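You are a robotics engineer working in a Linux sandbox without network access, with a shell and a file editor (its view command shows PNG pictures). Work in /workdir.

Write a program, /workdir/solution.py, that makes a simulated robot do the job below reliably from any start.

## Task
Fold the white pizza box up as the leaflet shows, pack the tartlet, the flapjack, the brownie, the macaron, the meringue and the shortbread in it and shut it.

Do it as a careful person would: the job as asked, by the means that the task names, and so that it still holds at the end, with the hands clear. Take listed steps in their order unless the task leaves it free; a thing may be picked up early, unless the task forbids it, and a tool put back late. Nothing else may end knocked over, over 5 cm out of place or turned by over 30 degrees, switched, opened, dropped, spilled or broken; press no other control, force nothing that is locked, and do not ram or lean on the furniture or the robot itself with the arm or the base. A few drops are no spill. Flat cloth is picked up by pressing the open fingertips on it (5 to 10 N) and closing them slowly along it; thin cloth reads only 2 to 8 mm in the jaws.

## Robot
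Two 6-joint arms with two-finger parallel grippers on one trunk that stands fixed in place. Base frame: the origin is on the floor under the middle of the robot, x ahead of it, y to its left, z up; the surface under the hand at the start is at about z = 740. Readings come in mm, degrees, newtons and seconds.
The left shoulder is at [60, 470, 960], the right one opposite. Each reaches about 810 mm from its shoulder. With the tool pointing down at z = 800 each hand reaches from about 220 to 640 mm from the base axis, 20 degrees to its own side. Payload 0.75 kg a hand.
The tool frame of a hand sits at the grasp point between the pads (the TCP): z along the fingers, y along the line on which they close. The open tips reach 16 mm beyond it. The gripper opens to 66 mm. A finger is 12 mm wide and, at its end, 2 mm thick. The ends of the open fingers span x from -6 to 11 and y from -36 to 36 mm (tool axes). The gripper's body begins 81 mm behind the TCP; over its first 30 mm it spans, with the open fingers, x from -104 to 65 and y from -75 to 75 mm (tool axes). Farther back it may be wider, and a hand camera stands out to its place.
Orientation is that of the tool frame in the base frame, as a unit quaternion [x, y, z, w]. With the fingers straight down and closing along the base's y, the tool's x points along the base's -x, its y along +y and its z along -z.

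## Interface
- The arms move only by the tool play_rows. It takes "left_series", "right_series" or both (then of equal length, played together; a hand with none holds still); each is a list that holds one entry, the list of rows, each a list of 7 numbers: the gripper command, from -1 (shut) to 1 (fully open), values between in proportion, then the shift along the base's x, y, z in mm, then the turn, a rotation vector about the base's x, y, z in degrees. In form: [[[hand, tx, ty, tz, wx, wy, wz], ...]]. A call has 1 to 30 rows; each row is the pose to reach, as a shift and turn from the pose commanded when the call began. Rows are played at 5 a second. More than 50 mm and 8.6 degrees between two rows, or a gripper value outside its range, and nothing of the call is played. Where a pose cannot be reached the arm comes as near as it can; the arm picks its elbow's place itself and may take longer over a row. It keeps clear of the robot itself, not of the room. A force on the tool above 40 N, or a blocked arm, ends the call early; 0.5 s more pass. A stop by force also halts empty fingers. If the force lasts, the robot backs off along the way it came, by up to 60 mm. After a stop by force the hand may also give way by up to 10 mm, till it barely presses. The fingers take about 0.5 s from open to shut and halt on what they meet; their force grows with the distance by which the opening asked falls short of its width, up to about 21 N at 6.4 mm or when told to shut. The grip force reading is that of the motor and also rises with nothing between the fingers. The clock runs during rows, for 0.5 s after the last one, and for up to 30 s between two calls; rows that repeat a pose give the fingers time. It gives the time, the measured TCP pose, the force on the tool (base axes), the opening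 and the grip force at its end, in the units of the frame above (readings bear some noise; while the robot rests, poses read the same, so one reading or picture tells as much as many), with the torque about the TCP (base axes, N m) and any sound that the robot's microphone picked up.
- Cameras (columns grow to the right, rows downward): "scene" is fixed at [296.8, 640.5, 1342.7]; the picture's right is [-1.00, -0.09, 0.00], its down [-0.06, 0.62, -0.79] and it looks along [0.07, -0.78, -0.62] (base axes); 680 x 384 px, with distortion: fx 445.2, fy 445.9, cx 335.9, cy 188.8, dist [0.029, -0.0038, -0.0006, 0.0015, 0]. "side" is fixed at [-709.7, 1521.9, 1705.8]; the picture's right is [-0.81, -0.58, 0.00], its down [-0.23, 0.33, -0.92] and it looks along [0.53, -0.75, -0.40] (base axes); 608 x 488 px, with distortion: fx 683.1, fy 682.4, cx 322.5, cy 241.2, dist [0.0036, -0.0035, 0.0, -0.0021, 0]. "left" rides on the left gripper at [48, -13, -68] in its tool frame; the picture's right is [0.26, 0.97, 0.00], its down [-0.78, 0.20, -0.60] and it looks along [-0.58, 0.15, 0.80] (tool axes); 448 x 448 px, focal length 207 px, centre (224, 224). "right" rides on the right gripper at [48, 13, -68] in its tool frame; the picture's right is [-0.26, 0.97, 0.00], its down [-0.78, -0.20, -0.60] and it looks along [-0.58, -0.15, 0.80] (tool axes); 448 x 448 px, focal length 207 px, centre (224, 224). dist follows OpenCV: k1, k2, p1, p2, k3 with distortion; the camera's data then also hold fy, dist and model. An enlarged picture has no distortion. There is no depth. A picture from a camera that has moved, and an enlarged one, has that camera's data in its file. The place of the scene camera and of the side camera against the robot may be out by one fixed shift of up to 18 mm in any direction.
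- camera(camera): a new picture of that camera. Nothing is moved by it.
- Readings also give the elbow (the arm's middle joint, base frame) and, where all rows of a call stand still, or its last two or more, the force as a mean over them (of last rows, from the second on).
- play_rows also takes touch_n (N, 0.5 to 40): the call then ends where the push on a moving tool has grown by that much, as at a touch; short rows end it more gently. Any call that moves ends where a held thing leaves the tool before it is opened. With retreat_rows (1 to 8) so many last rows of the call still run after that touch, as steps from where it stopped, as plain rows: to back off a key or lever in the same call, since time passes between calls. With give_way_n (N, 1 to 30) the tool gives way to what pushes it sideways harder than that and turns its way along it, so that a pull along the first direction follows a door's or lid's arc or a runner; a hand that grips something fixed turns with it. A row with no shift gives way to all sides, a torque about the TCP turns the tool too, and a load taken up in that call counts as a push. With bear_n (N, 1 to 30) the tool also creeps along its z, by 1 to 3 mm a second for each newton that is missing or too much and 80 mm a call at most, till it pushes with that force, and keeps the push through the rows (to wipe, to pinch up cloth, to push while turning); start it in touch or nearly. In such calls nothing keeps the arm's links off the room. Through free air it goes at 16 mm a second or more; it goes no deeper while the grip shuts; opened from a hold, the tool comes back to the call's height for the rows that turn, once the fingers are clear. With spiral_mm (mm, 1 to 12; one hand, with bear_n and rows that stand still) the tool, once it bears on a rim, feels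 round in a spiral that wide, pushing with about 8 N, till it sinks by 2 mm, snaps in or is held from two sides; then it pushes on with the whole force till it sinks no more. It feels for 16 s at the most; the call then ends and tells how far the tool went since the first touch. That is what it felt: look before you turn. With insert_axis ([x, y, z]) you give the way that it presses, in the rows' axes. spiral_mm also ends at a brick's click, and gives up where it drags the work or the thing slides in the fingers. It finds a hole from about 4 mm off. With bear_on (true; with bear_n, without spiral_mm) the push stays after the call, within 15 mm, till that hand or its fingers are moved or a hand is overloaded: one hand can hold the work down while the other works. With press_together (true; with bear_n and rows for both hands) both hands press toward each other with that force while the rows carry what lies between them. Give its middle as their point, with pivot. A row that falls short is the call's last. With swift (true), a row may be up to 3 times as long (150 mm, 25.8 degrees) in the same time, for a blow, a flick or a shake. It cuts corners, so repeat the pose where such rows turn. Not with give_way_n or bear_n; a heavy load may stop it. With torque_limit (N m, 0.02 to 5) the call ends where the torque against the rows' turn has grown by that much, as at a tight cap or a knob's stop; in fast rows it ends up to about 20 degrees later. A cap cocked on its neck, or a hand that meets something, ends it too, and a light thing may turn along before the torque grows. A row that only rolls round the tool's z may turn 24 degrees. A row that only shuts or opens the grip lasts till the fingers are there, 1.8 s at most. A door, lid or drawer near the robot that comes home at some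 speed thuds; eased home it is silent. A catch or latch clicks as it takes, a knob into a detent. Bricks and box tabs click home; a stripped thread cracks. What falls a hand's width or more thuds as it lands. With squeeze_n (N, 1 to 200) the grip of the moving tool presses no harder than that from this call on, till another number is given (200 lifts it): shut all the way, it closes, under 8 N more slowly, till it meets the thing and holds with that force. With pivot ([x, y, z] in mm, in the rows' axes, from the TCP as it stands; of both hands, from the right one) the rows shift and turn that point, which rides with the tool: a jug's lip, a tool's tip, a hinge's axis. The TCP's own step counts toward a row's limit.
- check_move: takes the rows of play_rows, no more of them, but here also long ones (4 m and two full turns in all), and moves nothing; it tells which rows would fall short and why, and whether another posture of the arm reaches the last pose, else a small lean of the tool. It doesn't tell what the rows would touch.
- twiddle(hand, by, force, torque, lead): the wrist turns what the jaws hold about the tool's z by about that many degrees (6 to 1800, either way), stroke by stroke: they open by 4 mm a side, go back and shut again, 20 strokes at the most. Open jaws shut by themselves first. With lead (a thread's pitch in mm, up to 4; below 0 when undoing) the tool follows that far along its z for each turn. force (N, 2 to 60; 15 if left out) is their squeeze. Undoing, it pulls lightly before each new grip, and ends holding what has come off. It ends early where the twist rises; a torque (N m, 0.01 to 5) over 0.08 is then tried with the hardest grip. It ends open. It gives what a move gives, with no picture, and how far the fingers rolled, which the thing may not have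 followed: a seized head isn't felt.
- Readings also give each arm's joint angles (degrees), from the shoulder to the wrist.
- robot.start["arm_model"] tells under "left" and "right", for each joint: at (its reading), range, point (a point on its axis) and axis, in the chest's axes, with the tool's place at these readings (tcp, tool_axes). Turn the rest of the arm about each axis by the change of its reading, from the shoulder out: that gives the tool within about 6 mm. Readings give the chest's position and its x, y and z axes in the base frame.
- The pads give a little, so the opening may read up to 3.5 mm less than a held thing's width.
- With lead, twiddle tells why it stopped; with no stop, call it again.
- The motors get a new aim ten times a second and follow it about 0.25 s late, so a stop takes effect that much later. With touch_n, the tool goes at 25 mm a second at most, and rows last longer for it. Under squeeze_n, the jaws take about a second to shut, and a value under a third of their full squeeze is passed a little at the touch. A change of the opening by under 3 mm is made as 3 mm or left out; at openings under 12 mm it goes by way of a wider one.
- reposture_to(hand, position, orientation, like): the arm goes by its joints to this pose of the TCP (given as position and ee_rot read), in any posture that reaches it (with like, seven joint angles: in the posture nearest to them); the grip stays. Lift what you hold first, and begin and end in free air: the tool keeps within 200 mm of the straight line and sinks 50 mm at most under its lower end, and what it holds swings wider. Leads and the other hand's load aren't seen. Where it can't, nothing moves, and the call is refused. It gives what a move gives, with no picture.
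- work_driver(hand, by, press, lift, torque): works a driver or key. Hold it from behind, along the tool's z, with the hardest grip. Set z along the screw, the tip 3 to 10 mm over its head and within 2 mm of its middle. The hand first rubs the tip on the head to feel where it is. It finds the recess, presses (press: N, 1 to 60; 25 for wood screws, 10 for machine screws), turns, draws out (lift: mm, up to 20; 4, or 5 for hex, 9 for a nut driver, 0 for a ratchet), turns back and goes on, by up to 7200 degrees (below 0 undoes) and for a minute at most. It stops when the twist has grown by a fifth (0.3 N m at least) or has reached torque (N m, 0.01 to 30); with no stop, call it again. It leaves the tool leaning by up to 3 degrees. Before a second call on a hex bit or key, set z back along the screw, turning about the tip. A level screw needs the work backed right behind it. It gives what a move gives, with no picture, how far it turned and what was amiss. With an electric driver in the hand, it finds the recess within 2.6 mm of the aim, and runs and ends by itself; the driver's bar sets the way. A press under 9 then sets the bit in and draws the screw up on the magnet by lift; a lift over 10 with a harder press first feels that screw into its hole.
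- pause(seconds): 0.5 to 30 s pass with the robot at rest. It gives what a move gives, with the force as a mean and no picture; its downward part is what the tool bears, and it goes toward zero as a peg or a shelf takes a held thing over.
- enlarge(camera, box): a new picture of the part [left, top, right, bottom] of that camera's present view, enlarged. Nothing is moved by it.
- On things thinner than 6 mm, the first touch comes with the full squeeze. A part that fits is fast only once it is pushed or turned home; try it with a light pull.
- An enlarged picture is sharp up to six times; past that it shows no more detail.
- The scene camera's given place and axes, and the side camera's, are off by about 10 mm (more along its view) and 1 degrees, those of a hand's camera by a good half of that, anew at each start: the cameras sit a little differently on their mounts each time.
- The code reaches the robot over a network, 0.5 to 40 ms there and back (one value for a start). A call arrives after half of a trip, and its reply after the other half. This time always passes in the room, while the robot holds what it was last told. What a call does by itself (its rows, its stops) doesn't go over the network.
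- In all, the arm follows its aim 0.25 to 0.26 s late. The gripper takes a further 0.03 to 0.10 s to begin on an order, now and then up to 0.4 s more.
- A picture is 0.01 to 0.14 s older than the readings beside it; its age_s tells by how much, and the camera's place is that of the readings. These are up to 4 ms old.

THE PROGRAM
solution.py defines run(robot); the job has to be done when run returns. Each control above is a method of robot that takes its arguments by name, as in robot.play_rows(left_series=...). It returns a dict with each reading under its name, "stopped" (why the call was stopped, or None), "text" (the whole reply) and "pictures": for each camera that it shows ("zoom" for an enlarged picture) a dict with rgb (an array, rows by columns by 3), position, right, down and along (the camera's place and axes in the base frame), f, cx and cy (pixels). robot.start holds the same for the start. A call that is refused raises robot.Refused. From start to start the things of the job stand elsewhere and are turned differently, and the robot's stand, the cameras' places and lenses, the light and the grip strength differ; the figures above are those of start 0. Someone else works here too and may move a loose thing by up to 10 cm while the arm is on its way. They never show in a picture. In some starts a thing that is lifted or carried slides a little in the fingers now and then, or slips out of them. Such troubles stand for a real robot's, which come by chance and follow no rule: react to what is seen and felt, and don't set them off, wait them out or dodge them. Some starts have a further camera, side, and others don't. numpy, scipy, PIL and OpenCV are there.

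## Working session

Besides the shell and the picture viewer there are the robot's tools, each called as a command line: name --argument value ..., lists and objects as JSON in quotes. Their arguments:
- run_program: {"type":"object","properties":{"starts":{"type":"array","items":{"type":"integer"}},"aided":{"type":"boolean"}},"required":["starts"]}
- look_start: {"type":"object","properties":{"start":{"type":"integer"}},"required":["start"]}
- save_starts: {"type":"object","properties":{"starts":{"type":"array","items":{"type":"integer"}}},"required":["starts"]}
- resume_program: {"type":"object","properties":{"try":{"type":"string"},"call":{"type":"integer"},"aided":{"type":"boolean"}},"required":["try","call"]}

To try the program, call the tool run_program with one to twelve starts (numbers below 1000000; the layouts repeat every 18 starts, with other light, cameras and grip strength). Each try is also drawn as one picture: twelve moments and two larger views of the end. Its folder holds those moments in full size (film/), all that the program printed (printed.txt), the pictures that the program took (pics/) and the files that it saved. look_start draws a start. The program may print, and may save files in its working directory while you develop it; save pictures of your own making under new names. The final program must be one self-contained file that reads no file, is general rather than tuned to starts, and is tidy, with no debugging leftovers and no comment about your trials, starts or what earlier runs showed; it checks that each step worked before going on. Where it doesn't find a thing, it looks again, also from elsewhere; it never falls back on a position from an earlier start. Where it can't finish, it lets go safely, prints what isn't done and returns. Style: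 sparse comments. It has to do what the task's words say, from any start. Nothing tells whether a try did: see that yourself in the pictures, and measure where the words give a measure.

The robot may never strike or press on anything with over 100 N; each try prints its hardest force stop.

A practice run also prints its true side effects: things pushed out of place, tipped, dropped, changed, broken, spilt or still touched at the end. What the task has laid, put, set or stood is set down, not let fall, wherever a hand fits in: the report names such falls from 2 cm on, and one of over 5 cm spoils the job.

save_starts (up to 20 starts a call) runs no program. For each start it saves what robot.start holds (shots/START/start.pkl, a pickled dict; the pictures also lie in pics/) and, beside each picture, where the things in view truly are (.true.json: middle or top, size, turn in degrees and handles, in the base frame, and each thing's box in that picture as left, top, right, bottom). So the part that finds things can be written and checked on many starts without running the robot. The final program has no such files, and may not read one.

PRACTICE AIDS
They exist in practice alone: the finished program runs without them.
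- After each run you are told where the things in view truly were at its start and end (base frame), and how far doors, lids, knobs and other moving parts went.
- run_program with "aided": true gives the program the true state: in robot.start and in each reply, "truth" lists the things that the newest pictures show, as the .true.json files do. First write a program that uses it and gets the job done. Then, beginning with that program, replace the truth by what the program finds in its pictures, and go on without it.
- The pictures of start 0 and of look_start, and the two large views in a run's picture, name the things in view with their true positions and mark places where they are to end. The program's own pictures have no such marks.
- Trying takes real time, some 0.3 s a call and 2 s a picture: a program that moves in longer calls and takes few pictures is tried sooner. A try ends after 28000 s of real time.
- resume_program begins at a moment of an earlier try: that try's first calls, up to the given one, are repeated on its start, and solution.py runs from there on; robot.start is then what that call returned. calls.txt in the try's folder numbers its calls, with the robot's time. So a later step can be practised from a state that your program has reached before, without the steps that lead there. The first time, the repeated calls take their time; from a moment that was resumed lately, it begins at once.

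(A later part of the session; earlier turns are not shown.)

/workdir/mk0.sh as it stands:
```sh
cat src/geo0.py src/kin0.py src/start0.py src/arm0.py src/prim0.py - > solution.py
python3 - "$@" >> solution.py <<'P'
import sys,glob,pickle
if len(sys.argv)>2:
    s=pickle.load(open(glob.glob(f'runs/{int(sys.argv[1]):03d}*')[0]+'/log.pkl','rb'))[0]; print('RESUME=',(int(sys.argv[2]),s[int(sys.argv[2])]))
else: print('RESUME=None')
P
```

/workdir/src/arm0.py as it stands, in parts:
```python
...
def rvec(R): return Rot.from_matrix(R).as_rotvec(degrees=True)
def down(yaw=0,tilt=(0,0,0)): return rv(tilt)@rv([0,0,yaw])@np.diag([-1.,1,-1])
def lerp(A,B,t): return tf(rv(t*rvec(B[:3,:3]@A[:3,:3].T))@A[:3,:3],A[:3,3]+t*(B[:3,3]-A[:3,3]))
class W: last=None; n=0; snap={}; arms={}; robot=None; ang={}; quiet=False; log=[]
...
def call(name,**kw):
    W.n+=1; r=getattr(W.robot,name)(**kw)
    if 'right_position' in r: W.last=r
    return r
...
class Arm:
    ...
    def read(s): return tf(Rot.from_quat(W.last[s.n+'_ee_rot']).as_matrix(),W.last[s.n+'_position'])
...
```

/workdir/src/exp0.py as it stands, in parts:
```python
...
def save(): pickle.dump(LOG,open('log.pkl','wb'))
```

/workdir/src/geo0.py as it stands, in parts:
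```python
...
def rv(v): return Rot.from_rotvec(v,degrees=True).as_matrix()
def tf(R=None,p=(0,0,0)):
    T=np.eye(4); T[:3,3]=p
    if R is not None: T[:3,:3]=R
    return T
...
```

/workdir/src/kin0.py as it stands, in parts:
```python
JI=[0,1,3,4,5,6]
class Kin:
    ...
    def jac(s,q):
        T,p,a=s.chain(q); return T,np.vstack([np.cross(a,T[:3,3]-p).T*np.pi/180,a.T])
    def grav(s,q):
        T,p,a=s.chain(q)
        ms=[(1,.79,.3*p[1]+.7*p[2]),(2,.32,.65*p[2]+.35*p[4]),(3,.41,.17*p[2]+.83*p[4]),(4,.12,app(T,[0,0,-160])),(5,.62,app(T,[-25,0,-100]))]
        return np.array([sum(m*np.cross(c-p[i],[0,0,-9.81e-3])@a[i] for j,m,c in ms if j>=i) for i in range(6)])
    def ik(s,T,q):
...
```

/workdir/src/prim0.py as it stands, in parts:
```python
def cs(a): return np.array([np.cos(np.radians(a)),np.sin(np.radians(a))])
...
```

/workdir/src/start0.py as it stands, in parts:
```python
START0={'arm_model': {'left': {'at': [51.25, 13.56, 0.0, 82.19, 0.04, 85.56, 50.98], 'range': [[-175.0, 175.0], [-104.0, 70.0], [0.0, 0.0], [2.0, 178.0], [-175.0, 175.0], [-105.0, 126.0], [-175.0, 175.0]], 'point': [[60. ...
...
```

run_program --starts '[0,18,36,54]'

```text
start 0: the program ran to its end; ended at 84 s after 109 calls; force stops 0; side effects: tb box is still touched; picture: runs/025_start0/film.png
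truly, at the start (base frame, mm): white pizza box middle [452.0, -228.0, 741.0], turned -175.0 degrees; tartlet middle [434.0, 248.0, 753.0], turned -114.0 degrees; white pizza box inside top [452.0, -230.0, 743.0], turned -175.0 degrees; flapjack middle [395.0, 176.0, 753.0], turned -30.0 degrees; brownie middle [510.0, 208.0, 754.0], turned -123.0 degrees; macaron middle [471.0, 135.0, 754.0], turned -111.0 degrees; meringue middle [586.0, 167.0, 754.0], turned -25.0 degrees; shortbread middle [547.0, 95.0, 752.0], turned -32.0 degrees; white pizza box right front ear middle [315.0, -108.0, 741.0], turned to -0.0 degrees (shut 90.0, open 0.0); white pizza box right side middle [327.0, -240.0, 741.0], turned to 0.0 degrees (shut 90.0, open 0.0); white pizza box front wall middle [440.0, -98.0, 741.0], turned to -0.0 degrees (shut 90.0, open 0.0); small baking tray middle [490.0, 171.0, 744.0], turned -118.0 degrees; white pizza box wall top middle [437.0, -70.0, 741.0], turned to 0.0 degrees (shut 90.0, open 0.0); white pizza box inner wall middle [435.0, -44.0, 741.0], turned to 0.0 degrees (shut 90.0, open 0.0); white pizza box right back ear middle [339.0, -369.0, 741.0], turned to 0.0 degrees (shut 90.0, open 0.0); white pizza box left front ear middle [564.0, -84.0, 741.0], turned to -0.0 degrees (shut 90.0, open 0.0)
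truly, at the end (base frame, mm): white pizza box middle [461.0, -223.0, 741.0], turned -176.0 degrees; tartlet middle [434.0, 248.0, 753.0], turned -114.0 degrees; white pizza box inside top [461.0, -225.0, 743.0], turned -176.0 degrees; flapjack middle [395.0, 176.0, 753.0], turned -30.0 degrees; brownie middle [510.0, 208.0, 754.0], turned -123.0 degrees; macaron middle [471.0, 135.0, 754.0], turned -111.0 degrees; meringue middle [586.0, 167.0, 754.0], turned -25.0 degrees; shortbread middle [547.0, 95.0, 752.0], turned -32.0 degrees; white pizza box right side middle [336.0, -231.0, 742.0], turned to 0.2 degrees (shut 90.0, open 0.0); white pizza box back wall middle [470.0, -353.0, 741.0], turned to 0.0 degrees (shut 90.0, open 0.0); white pizza box front wall middle [453.0, -92.0, 742.0], turned to 0.0 degrees (shut 90.0, open 0.0); white pizza box left side middle [587.0, -215.0, 742.0], turned to 0.1 degrees (shut 90.0, open 0.0); white pizza box wall top middle [451.0, -65.0, 742.0], turned to 0.0 degrees (shut 90.0, open 0.0); white pizza box right back ear middle [345.0, -361.0, 742.0], turned to 0.2 degrees (shut 90.0, open 0.0); white pizza box right front ear middle [327.0, -99.0, 742.0], turned to 0.1 degrees (shut 90.0, open 0.0); white pizza box left back ear middle [595.0, -345.0, 742.0], turned to 0.2 degrees (shut 90.0, open 0.0)
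truly, parts that move: white pizza box right front ear turns from 90 (shut) to 0 (open) degrees: -0 at the start, -0 to 0.1 on the way, 0.1 at the end; white pizza box right side turns from 90 (shut) to 0 (open) degrees: 0 at the start, 0 to 0.2 on the way, 0.2 at the end; white pizza box front wall turns from 90 (shut) to 0 (open) degrees: -0 at the start, -0 to 0.1 on the way, 0 at the end; white pizza box wall top turns from 90 (shut) to 0 (open) degrees: 0 at the start, 0 to 0 on the way, 0 at the end; white pizza box inner wall turns from 90 (shut) to 0 (open) degrees: 0 at the start, 0 to 0 on the way, 0 at the end; white pizza box right back ear turns from 90 (shut) to 0 (open) degrees: 0 at the start, 0 to 0.2 on the way, 0.2 at the end; white pizza box left front ear turns from 90 (shut) to 0 (open) degrees: -0 at the start, -0 to -0 on the way, -0 at the end; white pizza box back wall turns from 90 (shut) to 0 (open) degrees: -0 at the start, -0 to 0.1 on the way, 0 at the end

start 18: the program ran to its end; ended at 80 s after 110 calls; force stops 0; side effects: tb box is still touched; picture: runs/025_start18/film.png
truly, at the start (base frame, mm): white pizza box middle [452.0, -228.0, 741.0], turned -175.0 degrees; tartlet middle [434.0, 248.0, 753.0], turned -114.0 degrees; white pizza box inside top [452.0, -230.0, 743.0], turned -175.0 degrees; flapjack middle [395.0, 176.0, 753.0], turned -30.0 degrees; brownie middle [510.0, 208.0, 754.0], turned -123.0 degrees; macaron middle [471.0, 135.0, 754.0], turned -111.0 degrees; meringue middle [586.0, 167.0, 754.0], turned -25.0 degrees; shortbread middle [547.0, 95.0, 752.0], turned -32.0 degrees; white pizza box right front ear middle [315.0, -108.0, 741.0], turned to -0.0 degrees (shut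 90.0, open 0.0); white pizza box front wall middle [440.0, -98.0, 741.0], turned to -0.0 degrees (shut 90.0, open 0.0); white pizza box wall top middle [437.0, -70.0, 741.0], turned to 0.0 degrees (shut 90.0, open 0.0); white pizza box inner wall middle [435.0, -44.0, 741.0], turned to 0.0 degrees (shut 90.0, open 0.0); white pizza box right side middle [327.0, -240.0, 741.0], turned to 0.0 degrees (shut 90.0, open 0.0); white pizza box left front ear middle [564.0, -84.0, 741.0], turned to -0.0 degrees (shut 90.0, open 0.0); small baking tray middle [490.0, 171.0, 744.0], turned -118.0 degrees; white pizza box left side middle [577.0, -216.0, 741.0], turned to 0.0 degrees (shut 90.0, open 0.0)
truly, at the end (base frame, mm): white pizza box middle [463.0, -222.0, 741.0], turned -176.0 degrees; tartlet middle [434.0, 248.0, 753.0], turned -114.0 degrees; white pizza box inside top [463.0, -224.0, 743.0], turned -176.0 degrees; flapjack middle [395.0, 176.0, 753.0], turned -30.0 degrees; brownie middle [510.0, 208.0, 754.0], turned -123.0 degrees; macaron middle [471.0, 135.0, 754.0], turned -111.0 degrees; meringue middle [586.0, 167.0, 754.0], turned -25.0 degrees; shortbread middle [547.0, 95.0, 752.0], turned -32.0 degrees; white pizza box right side middle [338.0, -230.0, 742.0], turned to 0.1 degrees (shut 90.0, open 0.0); white pizza box back wall middle [471.0, -353.0, 741.0], turned to 0.0 degrees (shut 90.0, open 0.0); white pizza box front wall middle [455.0, -92.0, 741.0], turned to -0.0 degrees (shut 90.0, open 0.0); white pizza box left side middle [588.0, -214.0, 742.0], turned to 0.2 degrees (shut 90.0, open 0.0); white pizza box wall top middle [453.0, -64.0, 741.0], turned to 0.0 degrees (shut 90.0, open 0.0); white pizza box right back ear middle [346.0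, -360.0, 742.0], turned to 0.2 degrees (shut 90.0, open 0.0); white pizza box right front ear middle [329.0, -98.0, 742.0], turned to 0.1 degrees (shut 90.0, open 0.0); white pizza box left back ear middle [597.0, -344.0, 742.0], turned to 0.2 degrees (shut 90.0, open 0.0)
truly, parts that move: white pizza box right front ear turns from 90 (shut) to 0 (open) degrees: -0 at the start, -0 to 0.1 on the way, 0.1 at the end; white pizza box front wall turns from 90 (shut) to 0 (open) degrees: -0 at the start, -0 to 0.1 on the way, -0 at the end; white pizza box wall top turns from 90 (shut) to 0 (open) degrees: 0 at the start, 0 to 0 on the way, 0 at the end; white pizza box inner wall turns from 90 (shut) to 0 (open) degrees: 0 at the start, 0 to 0 on the way, 0 at the end; white pizza box right side turns from 90 (shut) to 0 (open) degrees: 0 at the start, 0 to 0.1 on the way, 0.1 at the end; white pizza box left front ear turns from 90 (shut) to 0 (open) degrees: -0 at the start, -0 to -0 on the way, -0 at the end; white pizza box left side turns from 90 (shut) to 0 (open) degrees: 0 at the start, 0 to 0.2 on the way, 0.2 at the end; white pizza box back wall turns from 90 (shut) to 0 (open) degrees: -0 at the start, -0 to 0.1 on the way, 0 at the end

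start 36: the program ran to its end; ended at 81 s after 110 calls; force stops 1, the hardest at 40 N; side effects: tb box is still touched; picture: runs/025_start36/film.png
truly, at the start (base frame, mm): white pizza box middle [452.0, -228.0, 741.0], turned -175.0 degrees; tartlet middle [434.0, 248.0, 753.0], turned -114.0 degrees; white pizza box inside top [452.0, -230.0, 743.0], turned -175.0 degrees; flapjack middle [395.0, 176.0, 753.0], turned -30.0 degrees; brownie middle [510.0, 208.0, 754.0], turned -123.0 degrees; macaron middle [471.0, 135.0, 754.0], turned -111.0 degrees; meringue middle [586.0, 167.0, 754.0], turned -25.0 degrees; shortbread middle [547.0, 95.0, 752.0], turned -32.0 degrees; white pizza box right front ear middle [315.0, -108.0, 741.0], turned to -0.0 degrees (shut 90.0, open 0.0); white pizza box front wall middle [440.0, -98.0, 741.0], turned to -0.0 degrees (shut 90.0, open 0.0); white pizza box wall top middle [437.0, -70.0, 741.0], turned to 0.0 degrees (shut 90.0, open 0.0); white pizza box inner wall middle [435.0, -44.0, 741.0], turned to 0.0 degrees (shut 90.0, open 0.0); white pizza box right side middle [327.0, -240.0, 741.0], turned to 0.0 degrees (shut 90.0, open 0.0); small baking tray middle [490.0, 171.0, 744.0], turned -118.0 degrees; white pizza box left front ear middle [564.0, -84.0, 741.0], turned to -0.0 degrees (shut 90.0, open 0.0); white pizza box left side middle [577.0, -216.0, 741.0], turned to 0.0 degrees (shut 90.0, open 0.0)
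truly, at the end (base frame, mm): white pizza box middle [451.0, -224.0, 741.0], turned -175.0 degrees; tartlet middle [434.0, 248.0, 753.0], turned -114.0 degrees; white pizza box inside top [451.0, -225.0, 743.0], turned -175.0 degrees; flapjack middle [395.0, 176.0, 753.0], turned -30.0 degrees; brownie middle [510.0, 208.0, 754.0], turned -123.0 degrees; macaron middle [471.0, 135.0, 754.0], turned -111.0 degrees; meringue middle [586.0, 167.0, 754.0], turned -25.0 degrees; shortbread middle [547.0, 95.0, 752.0], turned -32.0 degrees; white pizza box right side middle [325.0, -236.0, 742.0], turned to 0.2 degrees (shut 90.0, open 0.0); white pizza box back wall middle [463.0, -354.0, 741.0], turned to 0.0 degrees (shut 90.0, open 0.0); white pizza box front wall middle [438.0, -94.0, 742.0], turned to 0.1 degrees (shut 90.0, open 0.0); white pizza box left side middle [576.0, -212.0, 742.0], turned to 0.1 degrees (shut 90.0, open 0.0); white pizza box wall top middle [435.0, -66.0, 742.0], turned to -0.0 degrees (shut 90.0, open 0.0); white pizza box right back ear middle [338.0, -365.0, 742.0], turned to 0.1 degrees (shut 90.0, open 0.0); white pizza box right front ear middle [313.0, -104.0, 742.0], turned to 0.0 degrees (shut 90.0, open 0.0); white pizza box left back ear middle [588.0, -341.0, 742.0], turned to 0.1 degrees (shut 90.0, open 0.0)
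truly, parts that move: white pizza box right front ear turns from 90 (shut) to 0 (open) degrees: -0 at the start, -0 to -0 on the way, 0 at the end; white pizza box front wall turns from 90 (shut) to 0 (open) degrees: -0 at the start, -0 to 0.1 on the way, 0.1 at the end; white pizza box wall top turns from 90 (shut) to 0 (open) degrees: 0 at the start, 0 to 0 on the way, -0 at the end; white pizza box inner wall turns from 90 (shut) to 0 (open) degrees: 0 at the start, 0 to 0 on the way, 0 at the end; white pizza box right side turns from 90 (shut) to 0 (open) degrees: 0 at the start, 0 to 0.2 on the way, 0.2 at the end; white pizza box left front ear turns from 90 (shut) to 0 (open) degrees: -0 at the start, -0 to -0 on the way, -0 at the end; white pizza box left side turns from 90 (shut) to 0 (open) degrees: 0 at the start, 0 to 0.1 on the way, 0.1 at the end; white pizza box back wall turns from 90 (shut) to 0 (open) degrees: -0 at the start, -0 to 0.1 on the way, 0 at the end

start 54: the program ran to its end; ended at 81 s after 110 calls; force stops 0; side effects: tb box is still touched; picture: runs/025_start54/film.png
truly, at the start (base frame, mm): white pizza box middle [452.0, -228.0, 741.0], turned -175.0 degrees; tartlet middle [434.0, 248.0, 753.0], turned -114.0 degrees; white pizza box inside top [452.0, -230.0, 743.0], turned -175.0 degrees; flapjack middle [395.0, 176.0, 753.0], turned -30.0 degrees; brownie middle [510.0, 208.0, 754.0], turned -123.0 degrees; macaron middle [471.0, 135.0, 754.0], turned -111.0 degrees; meringue middle [586.0, 167.0, 754.0], turned -25.0 degrees; shortbread middle [547.0, 95.0, 752.0], turned -32.0 degrees; white pizza box right front ear middle [315.0, -108.0, 741.0], turned to -0.0 degrees (shut 90.0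, open 0.0); white pizza box inner wall middle [435.0, -44.0, 741.0], turned to 0.0 degrees (shut 90.0, open 0.0); white pizza box wall top middle [437.0, -70.0, 741.0], turned to 0.0 degrees (shut 90.0, open 0.0); white pizza box front wall middle [440.0, -98.0, 741.0], turned to -0.0 degrees (shut 90.0, open 0.0); white pizza box right side middle [327.0, -240.0, 741.0], turned to 0.0 degrees (shut 90.0, open 0.0); small baking tray middle [490.0, 171.0, 744.0], turned -118.0 degrees; white pizza box left front ear middle [564.0, -84.0, 741.0], turned to -0.0 degrees (shut 90.0, open 0.0); white pizza box right back ear middle [340.0, -369.0, 741.0], turned to 0.0 degrees (shut 90.0, open 0.0)
truly, at the end (base frame, mm): white pizza box middle [463.0, -222.0, 741.0], turned -177.0 degrees; tartlet middle [434.0, 248.0, 753.0], turned -114.0 degrees; white pizza box inside top [463.0, -224.0, 743.0], turned -177.0 degrees; flapjack middle [395.0, 176.0, 753.0], turned -30.0 degrees; brownie middle [510.0, 208.0, 754.0], turned -123.0 degrees; macaron middle [471.0, 135.0, 754.0], turned -111.0 degrees; meringue middle [586.0, 167.0, 754.0], turned -25.0 degrees; shortbread middle [547.0, 95.0, 752.0], turned -32.0 degrees; white pizza box right side middle [338.0, -230.0, 742.0], turned to 0.1 degrees (shut 90.0, open 0.0); white pizza box back wall middle [471.0, -353.0, 741.0], turned to 0.0 degrees (shut 90.0, open 0.0); white pizza box front wall middle [455.0, -91.0, 742.0], turned to 0.1 degrees (shut 90.0, open 0.0); white pizza box left side middle [589.0, -214.0, 742.0], turned to 0.1 degrees (shut 90.0, open 0.0); white pizza box wall top middle [453.0, -64.0, 742.0], turned to 0.0 degrees (shut 90.0, open 0.0); white pizza box right back ear middle [346.0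, -360.0, 742.0], turned to 0.2 degrees (shut 90.0, open 0.0); white pizza box right front ear middle [330.0, -97.0, 742.0], turned to 0.1 degrees (shut 90.0, open 0.0); white pizza box left back ear middle [596.0, -344.0, 742.0], turned to 0.2 degrees (shut 90.0, open 0.0)
truly, parts that move: white pizza box right front ear turns from 90 (shut) to 0 (open) degrees: -0 at the start, -0 to 0.1 on the way, 0.1 at the end; white pizza box inner wall turns from 90 (shut) to 0 (open) degrees: 0 at the start, 0 to 0 on the way, 0 at the end; white pizza box wall top turns from 90 (shut) to 0 (open) degrees: 0 at the start, 0 to 0 on the way, 0 at the end; white pizza box front wall turns from 90 (shut) to 0 (open) degrees: -0 at the start, -0 to 0.1 on the way, 0.1 at the end; white pizza box right side turns from 90 (shut) to 0 (open) degrees: 0 at the start, 0 to 0.1 on the way, 0.1 at the end; white pizza box left front ear turns from 90 (shut) to 0 (open) degrees: -0 at the start, -0 to -0 on the way, -0 at the end; white pizza box right back ear turns from 90 (shut) to 0 (open) degrees: 0 at the start, 0 to 0.2 on the way, 0.2 at the end; white pizza box back wall turns from 90 (shut) to 0 (open) degrees: -0 at the start, -0 to 0.1 on the way, 0 at the end
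```

```bash
cd /workdir; ls -ld --time-style=full-iso runs/02[5-9]*/printed.txt
```

```text
-rw-r--r-- 1 agent agent 0 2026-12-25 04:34:01.670325126 +0000 runs/025_start0/printed.txt
-rw-r--r-- 1 agent agent 0 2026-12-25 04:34:03.157908495 +0000 runs/025_start18/printed.txt
-rw-r--r-- 1 agent agent 0 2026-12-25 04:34:03.469711376 +0000 runs/025_start36/printed.txt
-rw-r--r-- 1 agent agent 0 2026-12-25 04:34:04.373829392 +0000 runs/025_start54/printed.txt
```

```bash
cd /workdir; cat > an7.py <<'E'
import pickle,glob,sys
exec(open('src/geo0.py').read()); exec(open('src/kin0.py').read()); exec(open('src/start0.py').read())
from PIL import Image,ImageDraw
K=Kin(START0,'right')
def plot(series,out,W=420,H=260,cols=3):
    M=Image.new('RGB',(W*cols,H*((len(series)+cols-1)//cols)),'white'); d=ImageDraw.Draw(M)
    for k,(name,ls) in enumerate(series):
        ox,oy=k%cols*W,k//cols*H; X=np.concatenate([l[0] for l in ls]);Y=np.concatenate([l[1] for l in ls])
        f=lambda x,y:(ox+35+(x-X.min())/(np.ptp(X)+1e-9)*(W-45),oy+H-18-(y-Y.min())/(np.ptp(Y)+1e-9)*(H-35))
        d.rectangle([f(X.min(),Y.max()),f(X.max(),Y.min())],outline='gray'); d.text((ox+40,oy+2),name,fill='black')
        if Y.min()<0<Y.max(): d.line([f(X.min(),0),f(X.max(),0)],fill='lightgray')
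        d.text((ox,oy+15),f'{Y.max():.1f}',fill='black');d.text((ox,oy+H-28),f'{Y.min():.1f}',fill='black');d.text((ox+35,oy+H-14),f'{X.min():.1f}',fill='black');d.text((ox+W-45,oy+H-14),f'{X.max():.1f}',fill='black')
        for l,c in zip(ls,['red','green','blue','orange','purple','black']*3):
            p=[f(*a) for a in zip(*l)]; d.line(p,fill=c)
            for a in p: d.ellipse([a[0]-1,a[1]-1,a[0]+1,a[1]+1],fill=c)
    M.save(out)
if __name__=='__main__':
  S=[]
  for st in (0,36):
    D=pickle.load(open(f'runs/025_start{st}/D.pkl','rb')); R=[]
    for tag,C,l in D:
        if l['stopped']: print(st,len(R),tag); break
        T=tf(Rot.from_quat(l['right_ee_rot']).as_matrix(),l['right_position']); q=K.ik(T,np.array(l['right_joint angles'])[JI])[0]; qc=K.ik(C,q)[0]
        J=K.jac(q)[1]; tau=J[:3].T@np.array(l['right_ft_force'])*180/np.pi/1000+J[3:].T@np.array(l['right_torque'])
        R.append(np.r_[C[:3,3],T[:3,3],l['right_ft_force'],qc-q,-tau])
    R=np.array(R); i=np.arange(len(R))
    S+=[('cmd-read xyz',[(i,R[:,k]-R[:,3+k]) for k in range(3)]),('force xyz',[(i,R[:,6+k]) for k in range(3)]),('read xyz',[(i,R[:,3+k]-R[0,3+k]) for k in range(3)])]
    S+=[(f'tau vs dq j{j}',[(R[:,9+j],R[:,15+j])]) for j in (0,1,2)]
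  plot(S,'v/p.png')
E
python3 an7.py
```

```text
36 86 drag+
```

View /workdir/v/p.png

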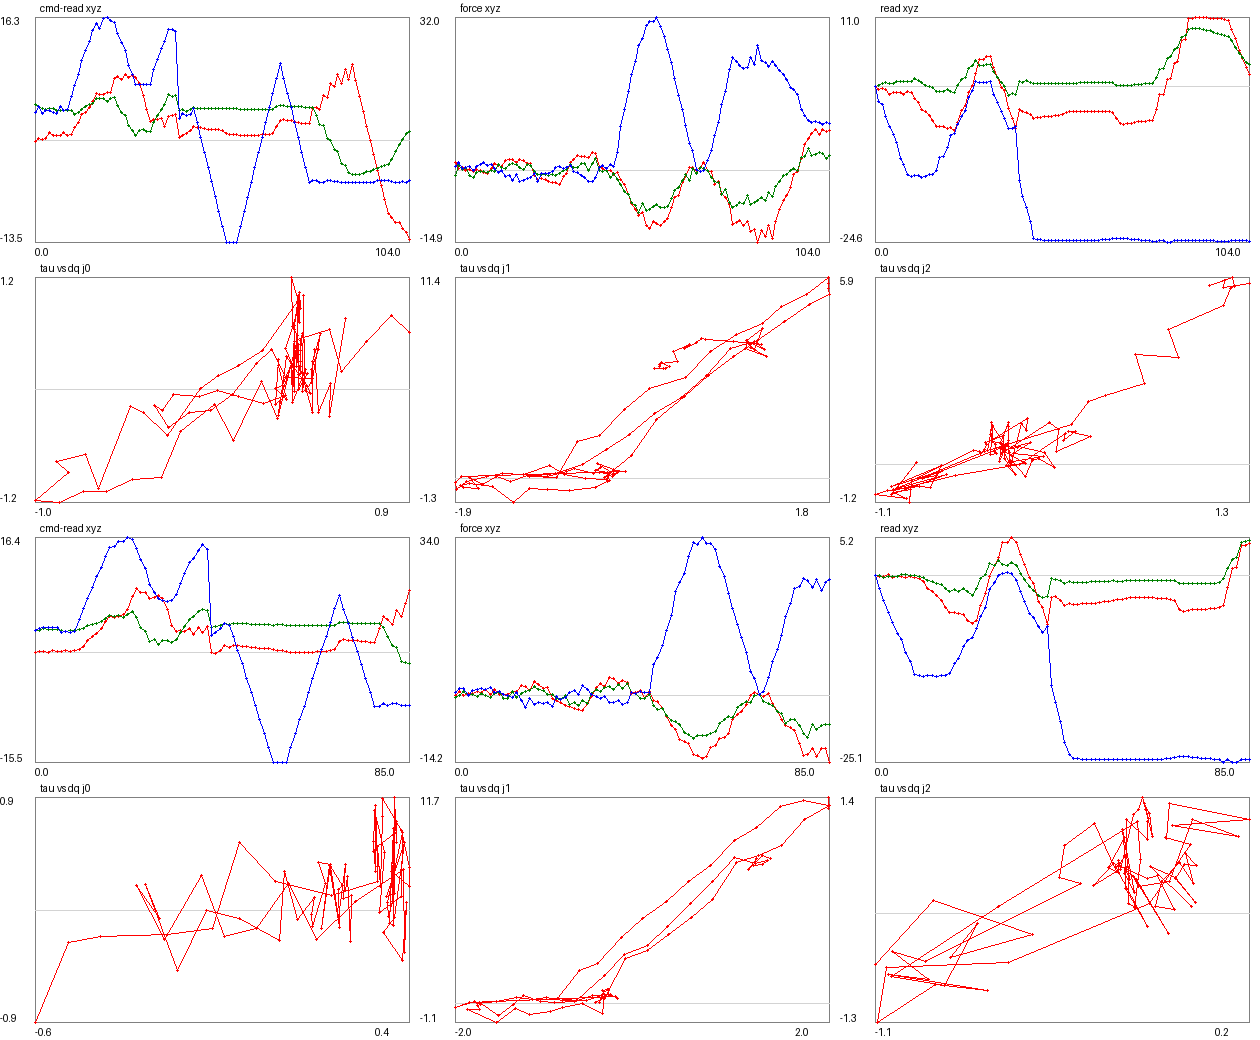

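```bash
cd /workdir; cat > an8.py <<'E'
from an7 import *
from scipy.optimize import least_squares
np.set_printoptions(suppress=True,linewidth=200,precision=2)
S=[]
for st in (0,18,36,54):
    D=pickle.load(open(f'runs/025_start{st}/D.pkl','rb')); R=[]
    for tag,C,l in D:
        if l['stopped']: break
        T=tf(Rot.from_quat(l['right_ee_rot']).as_matrix(),l['right_position']); q=K.ik(T,np.array(l['right_joint angles'])[JI])[0]; qc=K.ik(C,q)[0]
        J=K.jac(q)[1]; tau=J[:3].T@np.array(l['right_ft_force'])*180/np.pi/1000+J[3:].T@np.array(l['right_torque'])
        R.append(np.r_[q,qc-q,-tau,K.grav(q)])
    R=np.array(R)
    for j in range(6):
        q,dq,tau=R[:,j],R[:,6+j],R[:,12+j]
        def model(x):
            z=x[4]; o=[]
            for d in np.diff(q,prepend=q[0]):
                z=np.sign(d)+(z-np.sign(d))*np.exp(-abs(d)/abs(x[3])) if d else z; o.append(z)
            return x[0]+x[1]*np.array(o)+tau*x[2]
        r=least_squares(lambda x:model(x)-dq,[0,.5,.3,.1,0],bounds=([-5,0,0,.01,-1],[5,3,9,2,1]))
        print(st,j,'sag band 1/kp sigma z0',r.x,'rms %.2f'%r.fun.std(),'g %.2f'%R[:,18+j].mean(),'range q %.1f'%np.ptp(q))
        if st==0: S.append((f'j{j}',[(np.arange(len(q)),dq),(np.arange(len(q)),model(r.x)),(np.arange(len(q)),q-q.mean())]))
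plot(S,'v/p.png')
print(D[-1][2]['text'][700:])
s=pickle.load(open('runs/024_start0/log.pkl','rb'))[0]; print(pickle.loads(s[21])[-1]['text'][700:])
E
python3 an8.py
```

```text
0 0 sag band 1/kp sigma z0 [0.03 0.25 0.5  0.13 1.  ] rms 0.21 g 0.00 range q 0.5
0 1 sag band 1/kp sigma z0 [-1.05  0.4   0.24  0.08  1.  ] rms 0.27 g 7.38 range q 5.3
0 2 sag band 1/kp sigma z0 [-0.42  0.2   0.26  0.35  1.  ] rms 0.18 g 2.74 range q 6.1
0 3 sag band 1/kp sigma z0 [ 0.2   0.18  0.57  2.   -1.  ] rms 0.11 g -0.13 range q 0.5
0 4 sag band 1/kp sigma z0 [-0.1   0.2   0.42  0.3   0.48] rms 0.24 g 0.03 range q 8.0
0 5 sag band 1/kp sigma z0 [-0.03  0.2   3.94  2.    1.  ] rms 0.14 g 0.01 range q 1.1
18 0 sag band 1/kp sigma z0 [0.05 0.29 0.47 0.09 0.18] rms 0.22 g 0.00 range q 0.3
18 1 sag band 1/kp sigma z0 [-1.13  0.39  0.25  0.07  1.  ] rms 0.26 g 7.39 range q 5.5
18 2 sag band 1/kp sigma z0 [-0.33  0.29  0.25  0.22  0.56] rms 0.16 g 2.75 range q 6.0
18 3 sag band 1/kp sigma z0 [0.05 0.12 0.57 2.   1.  ] rms 0.08 g -0.13 range q 0.6
18 4 sag band 1/kp sigma z0 [-0.18  0.24  0.44  0.21  0.1 ] rms 0.22 g 0.03 range q 8.5
18 5 sag band 1/kp sigma z0 [ 0.08  0.17  3.21  2.   -1.  ] rms 0.12 g 0.01 range q 1.4
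36 0 sag band 1/kp sigma z0 [0.13 0.19 0.37 0.07 0.74] rms 0.19 g 0.00 range q 0.4
36 1 sag band 1/kp sigma z0 [-1.11  0.51  0.23  0.06  1.  ] rms 0.24 g 7.35 range q 4.1
36 2 sag band 1/kp sigma z0 [-0.41  0.27  0.21  0.4   1.  ] rms 0.16 g 2.74 range q 3.5
36 3 sag band 1/kp sigma z0 [-0.05  0.25  0.16  1.99  1.  ] rms 0.10 g -0.13 range q 0.6
36 4 sag band 1/kp sigma z0 [-0.04  0.22  0.49  0.09 -0.34] rms 0.20 g 0.03 range q 5.6
36 5 sag band 1/kp sigma z0 [-0.05  0.03  3.15  1.97 -1.  ] rms 0.13 g 0.01 range q 0.9
54 0 sag band 1/kp sigma z0 [0.1  0.23 0.47 0.07 1.  ] rms 0.19 g 0.00 range q 0.4
54 1 sag band 1/kp sigma z0 [-1.21  0.37  0.24  0.05  1.  ] rms 0.23 g 7.40 range q 5.6
54 2 sag band 1/kp sigma z0 [-0.27  0.15  0.29  0.34  1.  ] rms 0.19 g 2.75 range q 6.4
54 3 sag band 1/kp sigma z0 [ 0.03  0.15  0.57  1.69 -1.  ] rms 0.09 g -0.13 range q 0.5
54 4 sag band 1/kp sigma z0 [-0.27  0.2   0.47  0.13 -1.  ] rms 0.20 g 0.03 range q 8.6
54 5 sag band 1/kp sigma z0 [ 0.16  0.    3.39  2.   -1.  ] rms 0.14 g 0.01 range q 1.3
0, 0.0001], [0.0, 1.0, -0.0001], [-0.0001, 0.0001, 1.0]]
.0, 0.0, 0.0001], [0.0, 1.0, -0.0001], [-0.0001, 0.0001, 1.0]]
stops so far: 2, the hardest at 40 N
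stopped in row 7 (right hand): the force on the tool passed its limit at 40 N (the readings are from after the stop); the commanded pose is now the measured one
```

View /workdir/v/p.png

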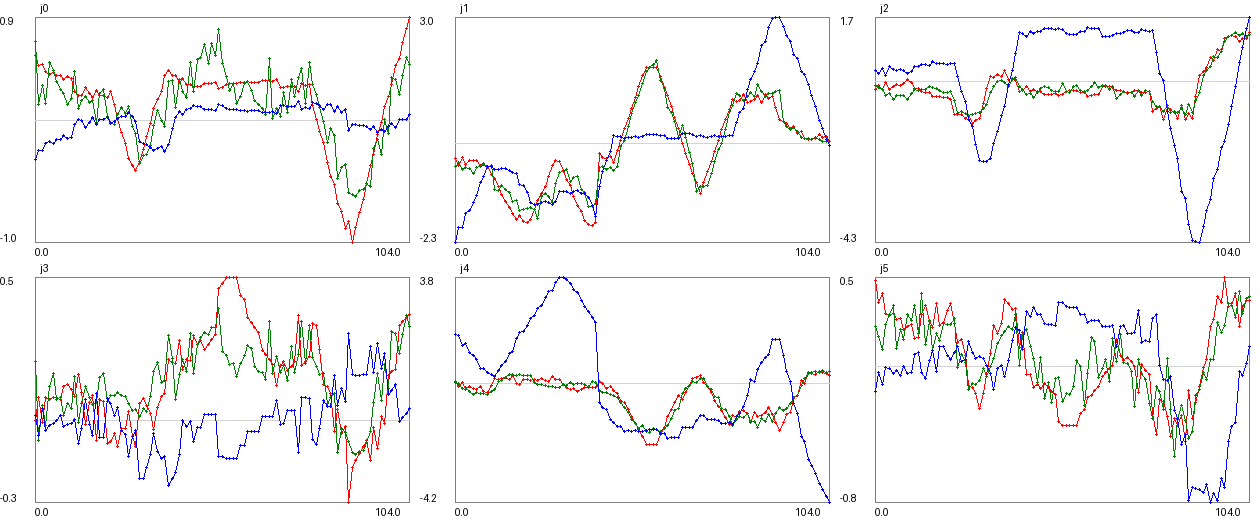

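```bash
cd /workdir; sh mk0.sh <<'E'
def main(R,L):
    D=[]; rng=np.random.default_rng(1); C={'right':R.cmd.copy(),'left':L.cmd.copy()}; Q={'right':R.q(),'left':L.q()}
    for i in range(66):
        G={}
        for A,sg in ((R,-1),(L,1)):
            while 1:
                if i%3==0:
                    t=rng.uniform(0,45)*np.r_[cs(rng.uniform(0,360)),0]
                    T=tf(down(-sg*rng.uniform(-70,120),t),[rng.uniform(260,520),sg*rng.uniform(150,520),rng.uniform(850,900)])
                else: T=tf(rv(rng.normal(0,1.5 if i%3==1 else .4,3))@C[A.n][:3,:3],C[A.n][:3,3]+rng.normal(0,10 if i%3==1 else 3,3))
                q=Q[A.n]; ok=1
                for t in np.linspace(.1,1,10):
                    q,e=A.K.ik(lerp(C[A.n],T,t),q); ok&=e<.1 and q[4]>20
                if ok and T[2,3]>840: break
            G[A.n]=T; Q[A.n]=q
        n=int(max(max(np.ceil(np.linalg.norm(G[k][:3,3]-C[k][:3,3])/35),np.ceil(np.linalg.norm(rvec(G[k][:3,:3]@C[k][:3,:3].T))/8)) for k in G))
        Ts={k:[lerp(C[k],G[k],j/n) for j in range(1,n+1)] for k in G}
        call('play_rows',**{k+'_series':[[[1,*map(float,T[:3,3]-C[k][:3,3]),*map(float,rvec(T[:3,:3]@C[k][:3,:3].T))] for T in Ts[k]]] for k in G})
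        C=G; D.append((Ts,{k:v for k,v in W.last.items() if k!='pictures'}))
        if W.last['stopped']: print(W.last['stopped']); break
    pickle.dump(D,open('D.pkl','wb'))
E
```

```text
(no output)
```

run_program --starts '[0,20]'

```text
start 0: the program ran to its end; ended at 98 s after 68 calls; force stops 0; side effects: none; picture: runs/026_start0/film.png
truly, at the start (base frame, mm): white pizza box middle [452.0, -228.0, 741.0], turned -175.0 degrees; tartlet middle [434.0, 248.0, 753.0], turned -114.0 degrees; white pizza box inside top [452.0, -230.0, 743.0], turned -175.0 degrees; flapjack middle [395.0, 176.0, 753.0], turned -30.0 degrees; brownie middle [510.0, 208.0, 754.0], turned -123.0 degrees; macaron middle [471.0, 135.0, 754.0], turned -111.0 degrees; meringue middle [586.0, 167.0, 754.0], turned -25.0 degrees; shortbread middle [547.0, 95.0, 752.0], turned -32.0 degrees; white pizza box right front ear middle [315.0, -108.0, 741.0], turned to -0.0 degrees (shut 90.0, open 0.0); white pizza box right side middle [327.0, -240.0, 741.0], turned to 0.0 degrees (shut 90.0, open 0.0); white pizza box front wall middle [440.0, -98.0, 741.0], turned to -0.0 degrees (shut 90.0, open 0.0); small baking tray middle [490.0, 171.0, 744.0], turned -118.0 degrees; white pizza box wall top middle [437.0, -70.0, 741.0], turned to 0.0 degrees (shut 90.0, open 0.0); white pizza box inner wall middle [435.0, -44.0, 741.0], turned to 0.0 degrees (shut 90.0, open 0.0); white pizza box right back ear middle [339.0, -369.0, 741.0], turned to 0.0 degrees (shut 90.0, open 0.0); white pizza box left front ear middle [564.0, -84.0, 741.0], turned to -0.0 degrees (shut 90.0, open 0.0)
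truly, at the end (base frame, mm): white pizza box middle [452.0, -228.0, 741.0], turned -175.0 degrees; tartlet middle [434.0, 248.0, 753.0], turned -114.0 degrees; white pizza box inside top [452.0, -230.0, 743.0], turned -175.0 degrees; flapjack middle [395.0, 176.0, 753.0], turned -30.0 degrees; brownie middle [510.0, 208.0, 754.0], turned -123.0 degrees; macaron middle [471.0, 135.0, 754.0], turned -111.0 degrees; meringue middle [586.0, 167.0, 754.0], turned -25.0 degrees; shortbread middle [547.0, 95.0, 752.0], turned -32.0 degrees; white pizza box back wall middle [464.0, -358.0, 741.0], turned to -0.0 degrees (shut 90.0, open 0.0); small baking tray middle [490.0, 171.0, 744.0], turned -118.0 degrees; white pizza box lid middle [476.0, -483.0, 741.0], turned to 0.0 degrees (shut 90.0, open 0.0); white pizza box right back ear middle [339.0, -369.0, 741.0], turned to 0.0 degrees (shut 90.0, open 0.0); white pizza box left back ear middle [589.0, -346.0, 741.0], turned to 0.0 degrees (shut 90.0, open 0.0); white pizza box right lid wing middle [361.0, -497.0, 741.0], turned to 0.0 degrees (shut 90.0, open 0.0); white pizza box left lid wing middle [592.0, -475.0, 741.0], turned to 0.0 degrees (shut 90.0, open 0.0); white pizza box right side middle [327.0, -240.0, 741.0], turned to 0.0 degrees (shut 90.0, open 0.0)
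truly, parts that move: white pizza box right front ear turns from 90 (shut) to 0 (open) degrees: -0 at the start, -0 to -0 on the way, -0 at the end; white pizza box right side turns from 90 (shut) to 0 (open) degrees: 0 at the start, 0 to 0 on the way, 0 at the end; white pizza box front wall turns from 90 (shut) to 0 (open) degrees: -0 at the start, -0 to -0 on the way, -0 at the end; white pizza box wall top turns from 90 (shut) to 0 (open) degrees: 0 at the start, 0 to 0 on the way, 0 at the end; white pizza box inner wall turns from 90 (shut) to 0 (open) degrees: 0 at the start, 0 to 0 on the way, 0 at the end; white pizza box right back ear turns from 90 (shut) to 0 (open) degrees: 0 at the start, 0 to 0 on the way, 0 at the end; white pizza box left front ear turns from 90 (shut) to 0 (open) degrees: -0 at the start, -0 to -0 on the way, -0 at the end; white pizza box left side turns from 90 (shut) to 0 (open) degrees: 0 at the start, 0 to 0 on the way, 0 at the end

start 20: the program ran to its end; ended at 98 s after 68 calls; force stops 0; side effects: none; picture: runs/026_start20/film.png
truly, at the start (base frame, mm): white pizza box middle [505.0, -363.0, 741.0], turned 153.0 degrees; tartlet middle [656.0, 103.0, 753.0], turned 128.0 degrees; white pizza box inside top [504.0, -364.0, 743.0], turned 153.0 degrees; flapjack middle [610.0, 171.0, 753.0], turned -148.0 degrees; brownie middle [585.0, 54.0, 754.0], turned 119.0 degrees; macaron middle [539.0, 122.0, 754.0], turned 131.0 degrees; meringue middle [514.0, 6.0, 754.0], turned -143.0 degrees; shortbread middle [468.0, 74.0, 752.0], turned -150.0 degrees; white pizza box right front ear middle [452.0, -188.0, 741.0], turned to -0.0 degrees (shut 90.0, open 0.0); white pizza box right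 side middle [393.0, -306.0, 741.0], turned to 0.0 degrees (shut 90.0, open 0.0); white pizza box front wall middle [564.0, -246.0, 741.0], turned to -0.0 degrees (shut 90.0, open 0.0); white pizza box wall top middle [576.0, -221.0, 741.0], turned to 0.0 degrees (shut 90.0, open 0.0); white pizza box inner wall middle [588.0, -197.0, 741.0], turned to 0.0 degrees (shut 90.0, open 0.0); white pizza box right back ear middle [335.0, -423.0, 741.0], turned to 0.0 degrees (shut 90.0, open 0.0); small baking tray middle [562.0, 88.0, 744.0], turned 124.0 degrees; white pizza box back wall middle [447.0, -480.0, 741.0], turned to -0.0 degrees (shut 90.0, open 0.0)
truly, at the end (base frame, mm): white pizza box middle [505.0, -363.0, 741.0], turned 153.0 degrees; tartlet middle [656.0, 103.0, 753.0], turned 128.0 degrees; white pizza box inside top [504.0, -364.0, 743.0], turned 153.0 degrees; flapjack middle [610.0, 171.0, 753.0], turned -148.0 degrees; brownie middle [585.0, 54.0, 754.0], turned 119.0 degrees; macaron middle [539.0, 122.0, 754.0], turned 131.0 degrees; meringue middle [514.0, 6.0, 754.0], turned -143.0 degrees; shortbread middle [468.0, 74.0, 752.0], turned -150.0 degrees; white pizza box right side middle [393.0, -306.0, 741.0], turned to 0.0 degrees (shut 90.0, open 0.0); white pizza box back wall middle [447.0, -480.0, 741.0], turned to -0.0 degrees (shut 90.0, open 0.0); white pizza box right back ear middle [335.0, -423.0, 741.0], turned to 0.0 degrees (shut 90.0, open 0.0); small baking tray middle [562.0, 88.0, 744.0], turned 124.0 degrees; white pizza box left side middle [618.0, -419.0, 741.0], turned to 0.0 degrees (shut 90.0, open 0.0); white pizza box front wall middle [564.0, -246.0, 741.0], turned to -0.0 degrees (shut 90.0, open 0.0); white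 pizza box left back ear middle [559.0, -535.0, 741.0], turned to 0.0 degrees (shut 90.0, open 0.0); white pizza box right front ear middle [452.0, -188.0, 741.0], turned to -0.0 degrees (shut 90.0, open 0.0)
truly, parts that move: white pizza box right front ear turns from 90 (shut) to 0 (open) degrees: -0 at the start, -0 to -0 on the way, -0 at the end; white pizza box right side turns from 90 (shut) to 0 (open) degrees: 0 at the start, 0 to 0 on the way, 0 at the end; white pizza box front wall turns from 90 (shut) to 0 (open) degrees: -0 at the start, -0 to -0 on the way, -0 at the end; white pizza box wall top turns from 90 (shut) to 0 (open) degrees: 0 at the start, 0 to 0 on the way, 0 at the end; white pizza box inner wall turns from 90 (shut) to 0 (open) degrees: 0 at the start, 0 to 0 on the way, 0 at the end; white pizza box right back ear turns from 90 (shut) to 0 (open) degrees: 0 at the start, 0 to 0 on the way, 0 at the end; white pizza box back wall turns from 90 (shut) to 0 (open) degrees: -0 at the start, -0 to -0 on the way, -0 at the end; white pizza box left front ear turns from 90 (shut) to 0 (open) degrees: -0 at the start, -0 to -0 on the way, -0 at the end
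```

```bash
cd /workdir; cat > an9.py <<'E'
from an7 import *
from scipy.optimize import least_squares
np.set_printoptions(suppress=True,linewidth=200,precision=3)
S=[]; Z={}
for st in (0,20):
  D=pickle.load(open(f'runs/026_start{st}/D.pkl','rb'))
  for n in ('right','left'):
    K=Kin(START0,n); path=[];meas=[];G=[];T_=[]; qc=None
    for Ts,l in D:
        T=tf(Rot.from_quat(l[n+'_ee_rot']).as_matrix(),l[n+'_position']); q0=np.array(l[n+'_joint angles'])[JI]; q=K.ik(T,q0)[0]
        if qc is None: qc=np.array(START0['arm_model'][n]['at'])[JI]
        p=[]
        for C in Ts[n]: qc=K.ik(C,qc)[0]; p.append(qc)
        path.append(np.array(p)); meas.append(q); G.append(K.grav(q)); T_.append(q-q0)
    Z[st,n]=(path,np.array(meas),np.array(G))
    print(st,n,'ik-read',np.mean(T_,0),np.std(T_,0))
pickle.dump(Z,open('Z.pkl','wb'))
def sim(x,path,G,j):
    a,c,b,bg,sg=x; out=[]; u=path[0][0,j]; z=0; ds=np.linspace(0,6,400)
    for p,g in zip(path,G[:,j]):
        B=b+bg*abs(g)
        for v in p[:,j]:
            d=v-u; u=v; s=np.sign(d); zz=1-(1-s*z)*np.exp(-ds*sg/sg); z=s*np.interp(abs(d),ds*sg+B*(zz-s*z),zz) if d else z
        out.append(a*g+c+B*z)
    return np.array(out)
for j in range(6):
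    for k,(path,meas,G) in Z.items():
        y=np.array([p[-1,j] for p in path])-meas[:,j]
        r=least_squares(lambda x:np.r_[(sim(x,path,G,j)-y)[1:],.03*x[0],.1*x[3],.3*x[1]],[0,0,.3,0,.1],bounds=([-5,-3,0,0,.01],[5,3,3,2,2]))
        print(j,k,'a c b bg sig',r.x,'rms %.3f'%r.fun[:-3].std(),'big %.3f'%r.fun[2:-3:3].std(),'g',G[:,j].min().round(1),G[:,j].max().round(1))
        if k==(0,'right'): S.append((f'j{j}',[(np.arange(len(y)),y),(np.arange(len(y)),sim(r.x,path,G,j))]))
plot(S,'v/p.png')
E
python3 an9.py
```

```text
0 right ik-read [ 0.001  0.005 -0.005  0.007  0.017  0.002] [0.045 0.043 0.05  0.072 0.07  0.082]
0 left ik-read [ 0.001 -0.013  0.006  0.007 -0.016  0.014] [0.045 0.054 0.059 0.081 0.061 0.104]
20 right ik-read [-0.003 -0.008  0.021 -0.004 -0.008 -0.002] [0.039 0.043 0.05  0.069 0.06  0.084]
20 left ik-read [-0.001 -0.002  0.003 -0.002  0.001 -0.001] [0.045 0.052 0.059 0.082 0.062 0.101]
0 (0, 'right') a c b bg sig [0.    0.009 0.271 0.    0.01 ] rms 0.138 big 0.157 g 0.0 0.0
0 (0, 'left') a c b bg sig [ 0.    -0.022  0.244  0.     0.01 ] rms 0.159 big 0.200 g 0.0 0.0
0 (20, 'right') a c b bg sig [0.    0.021 0.191 0.    0.012] rms 0.120 big 0.136 g 0.0 0.0
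0 (20, 'left') a c b bg sig [ 0.    -0.014  0.282  0.     0.045] rms 0.150 big 0.123 g 0.0 0.0
1 (0, 'right') a c b bg sig [-0.157  0.011  0.168  0.08   0.033] rms 0.159 big 0.156 g 2.8 8.3
1 (0, 'left') a c b bg sig [-0.068 -0.318  0.261  0.044  0.01 ] rms 0.221 big 0.283 g 2.1 9.0
1 (20, 'right') a c b bg sig [-0.143 -0.028  0.165  0.077  0.01 ] rms 0.138 big 0.137 g 2.8 8.3
1 (20, 'left') a c b bg sig [-0.105 -0.222  0.039  0.092  0.01 ] rms 0.179 big 0.189 g 2.1 9.1
2 (0, 'right') a c b bg sig [-0.064 -0.291  0.     0.186  0.01 ] rms 0.201 big 0.222 g 2.5 3.2
2 (0, 'left') a c b bg sig [-0.606  1.149  0.41   0.     0.01 ] rms 0.373 big 0.518 g 2.2 3.3
2 (20, 'right') a c b bg sig [ 0.193 -1.117  0.533  0.     0.01 ] rms 0.188 big 0.200 g 2.5 3.2
2 (20, 'left') a c b bg sig [-0.435  0.736  0.186  0.116  0.01 ] rms 0.309 big 0.457 g 2.2 3.3
3 (0, 'right') a c b bg sig [-0.33  -0.031  0.218  0.     0.105] rms 0.247 big 0.329 g -0.3 0.3
3 (0, 'left') a c b bg sig [-1.085 -0.017  0.279  0.     0.09 ] rms 0.259 big 0.213 g -0.3 0.3
3 (20, 'right') a c b bg sig [-0.254  0.004  0.162  0.     0.023] rms 0.185 big 0.197 g -0.3 0.3
3 (20, 'left') a c b bg sig [-1.168 -0.027  0.268  0.     0.01 ] rms 0.260 big 0.275 g -0.3 0.3
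4 (0, 'right') a c b bg sig [-0.082 -0.03   0.211  0.329  0.01 ] rms 0.220 big 0.247 g -0.4 0.4
4 (0, 'left') a c b bg sig [-0.562  0.054  0.136  0.     0.02 ] rms 0.284 big 0.390 g -0.3 0.3
4 (20, 'right') a c b bg sig [-0.461  0.054  0.15   0.061  0.01 ] rms 0.216 big 0.251 g -0.4 0.4
4 (20, 'left') a c b bg sig [-0.5    0.083  0.145  0.26   0.279] rms 0.270 big 0.339 g -0.3 0.3
5 (0, 'right') a c b bg sig [1.294 0.029 0.304 2.    0.08 ] rms 0.284 big 0.364 g -0.1 0.1
5 (0, 'left') a c b bg sig [ 1.744 -0.029  0.343  2.     0.01 ] rms 0.298 big 0.316 g -0.1 0.1
5 (20, 'right') a c b bg sig [0.188 0.034 0.265 1.034 0.01 ] rms 0.214 big 0.216 g -0.1 0.1
5 (20, 'left') a c b bg sig [-1.846 -0.006  0.49   0.     0.01 ] rms 0.338 big 0.368 g -0.1 0.1
```

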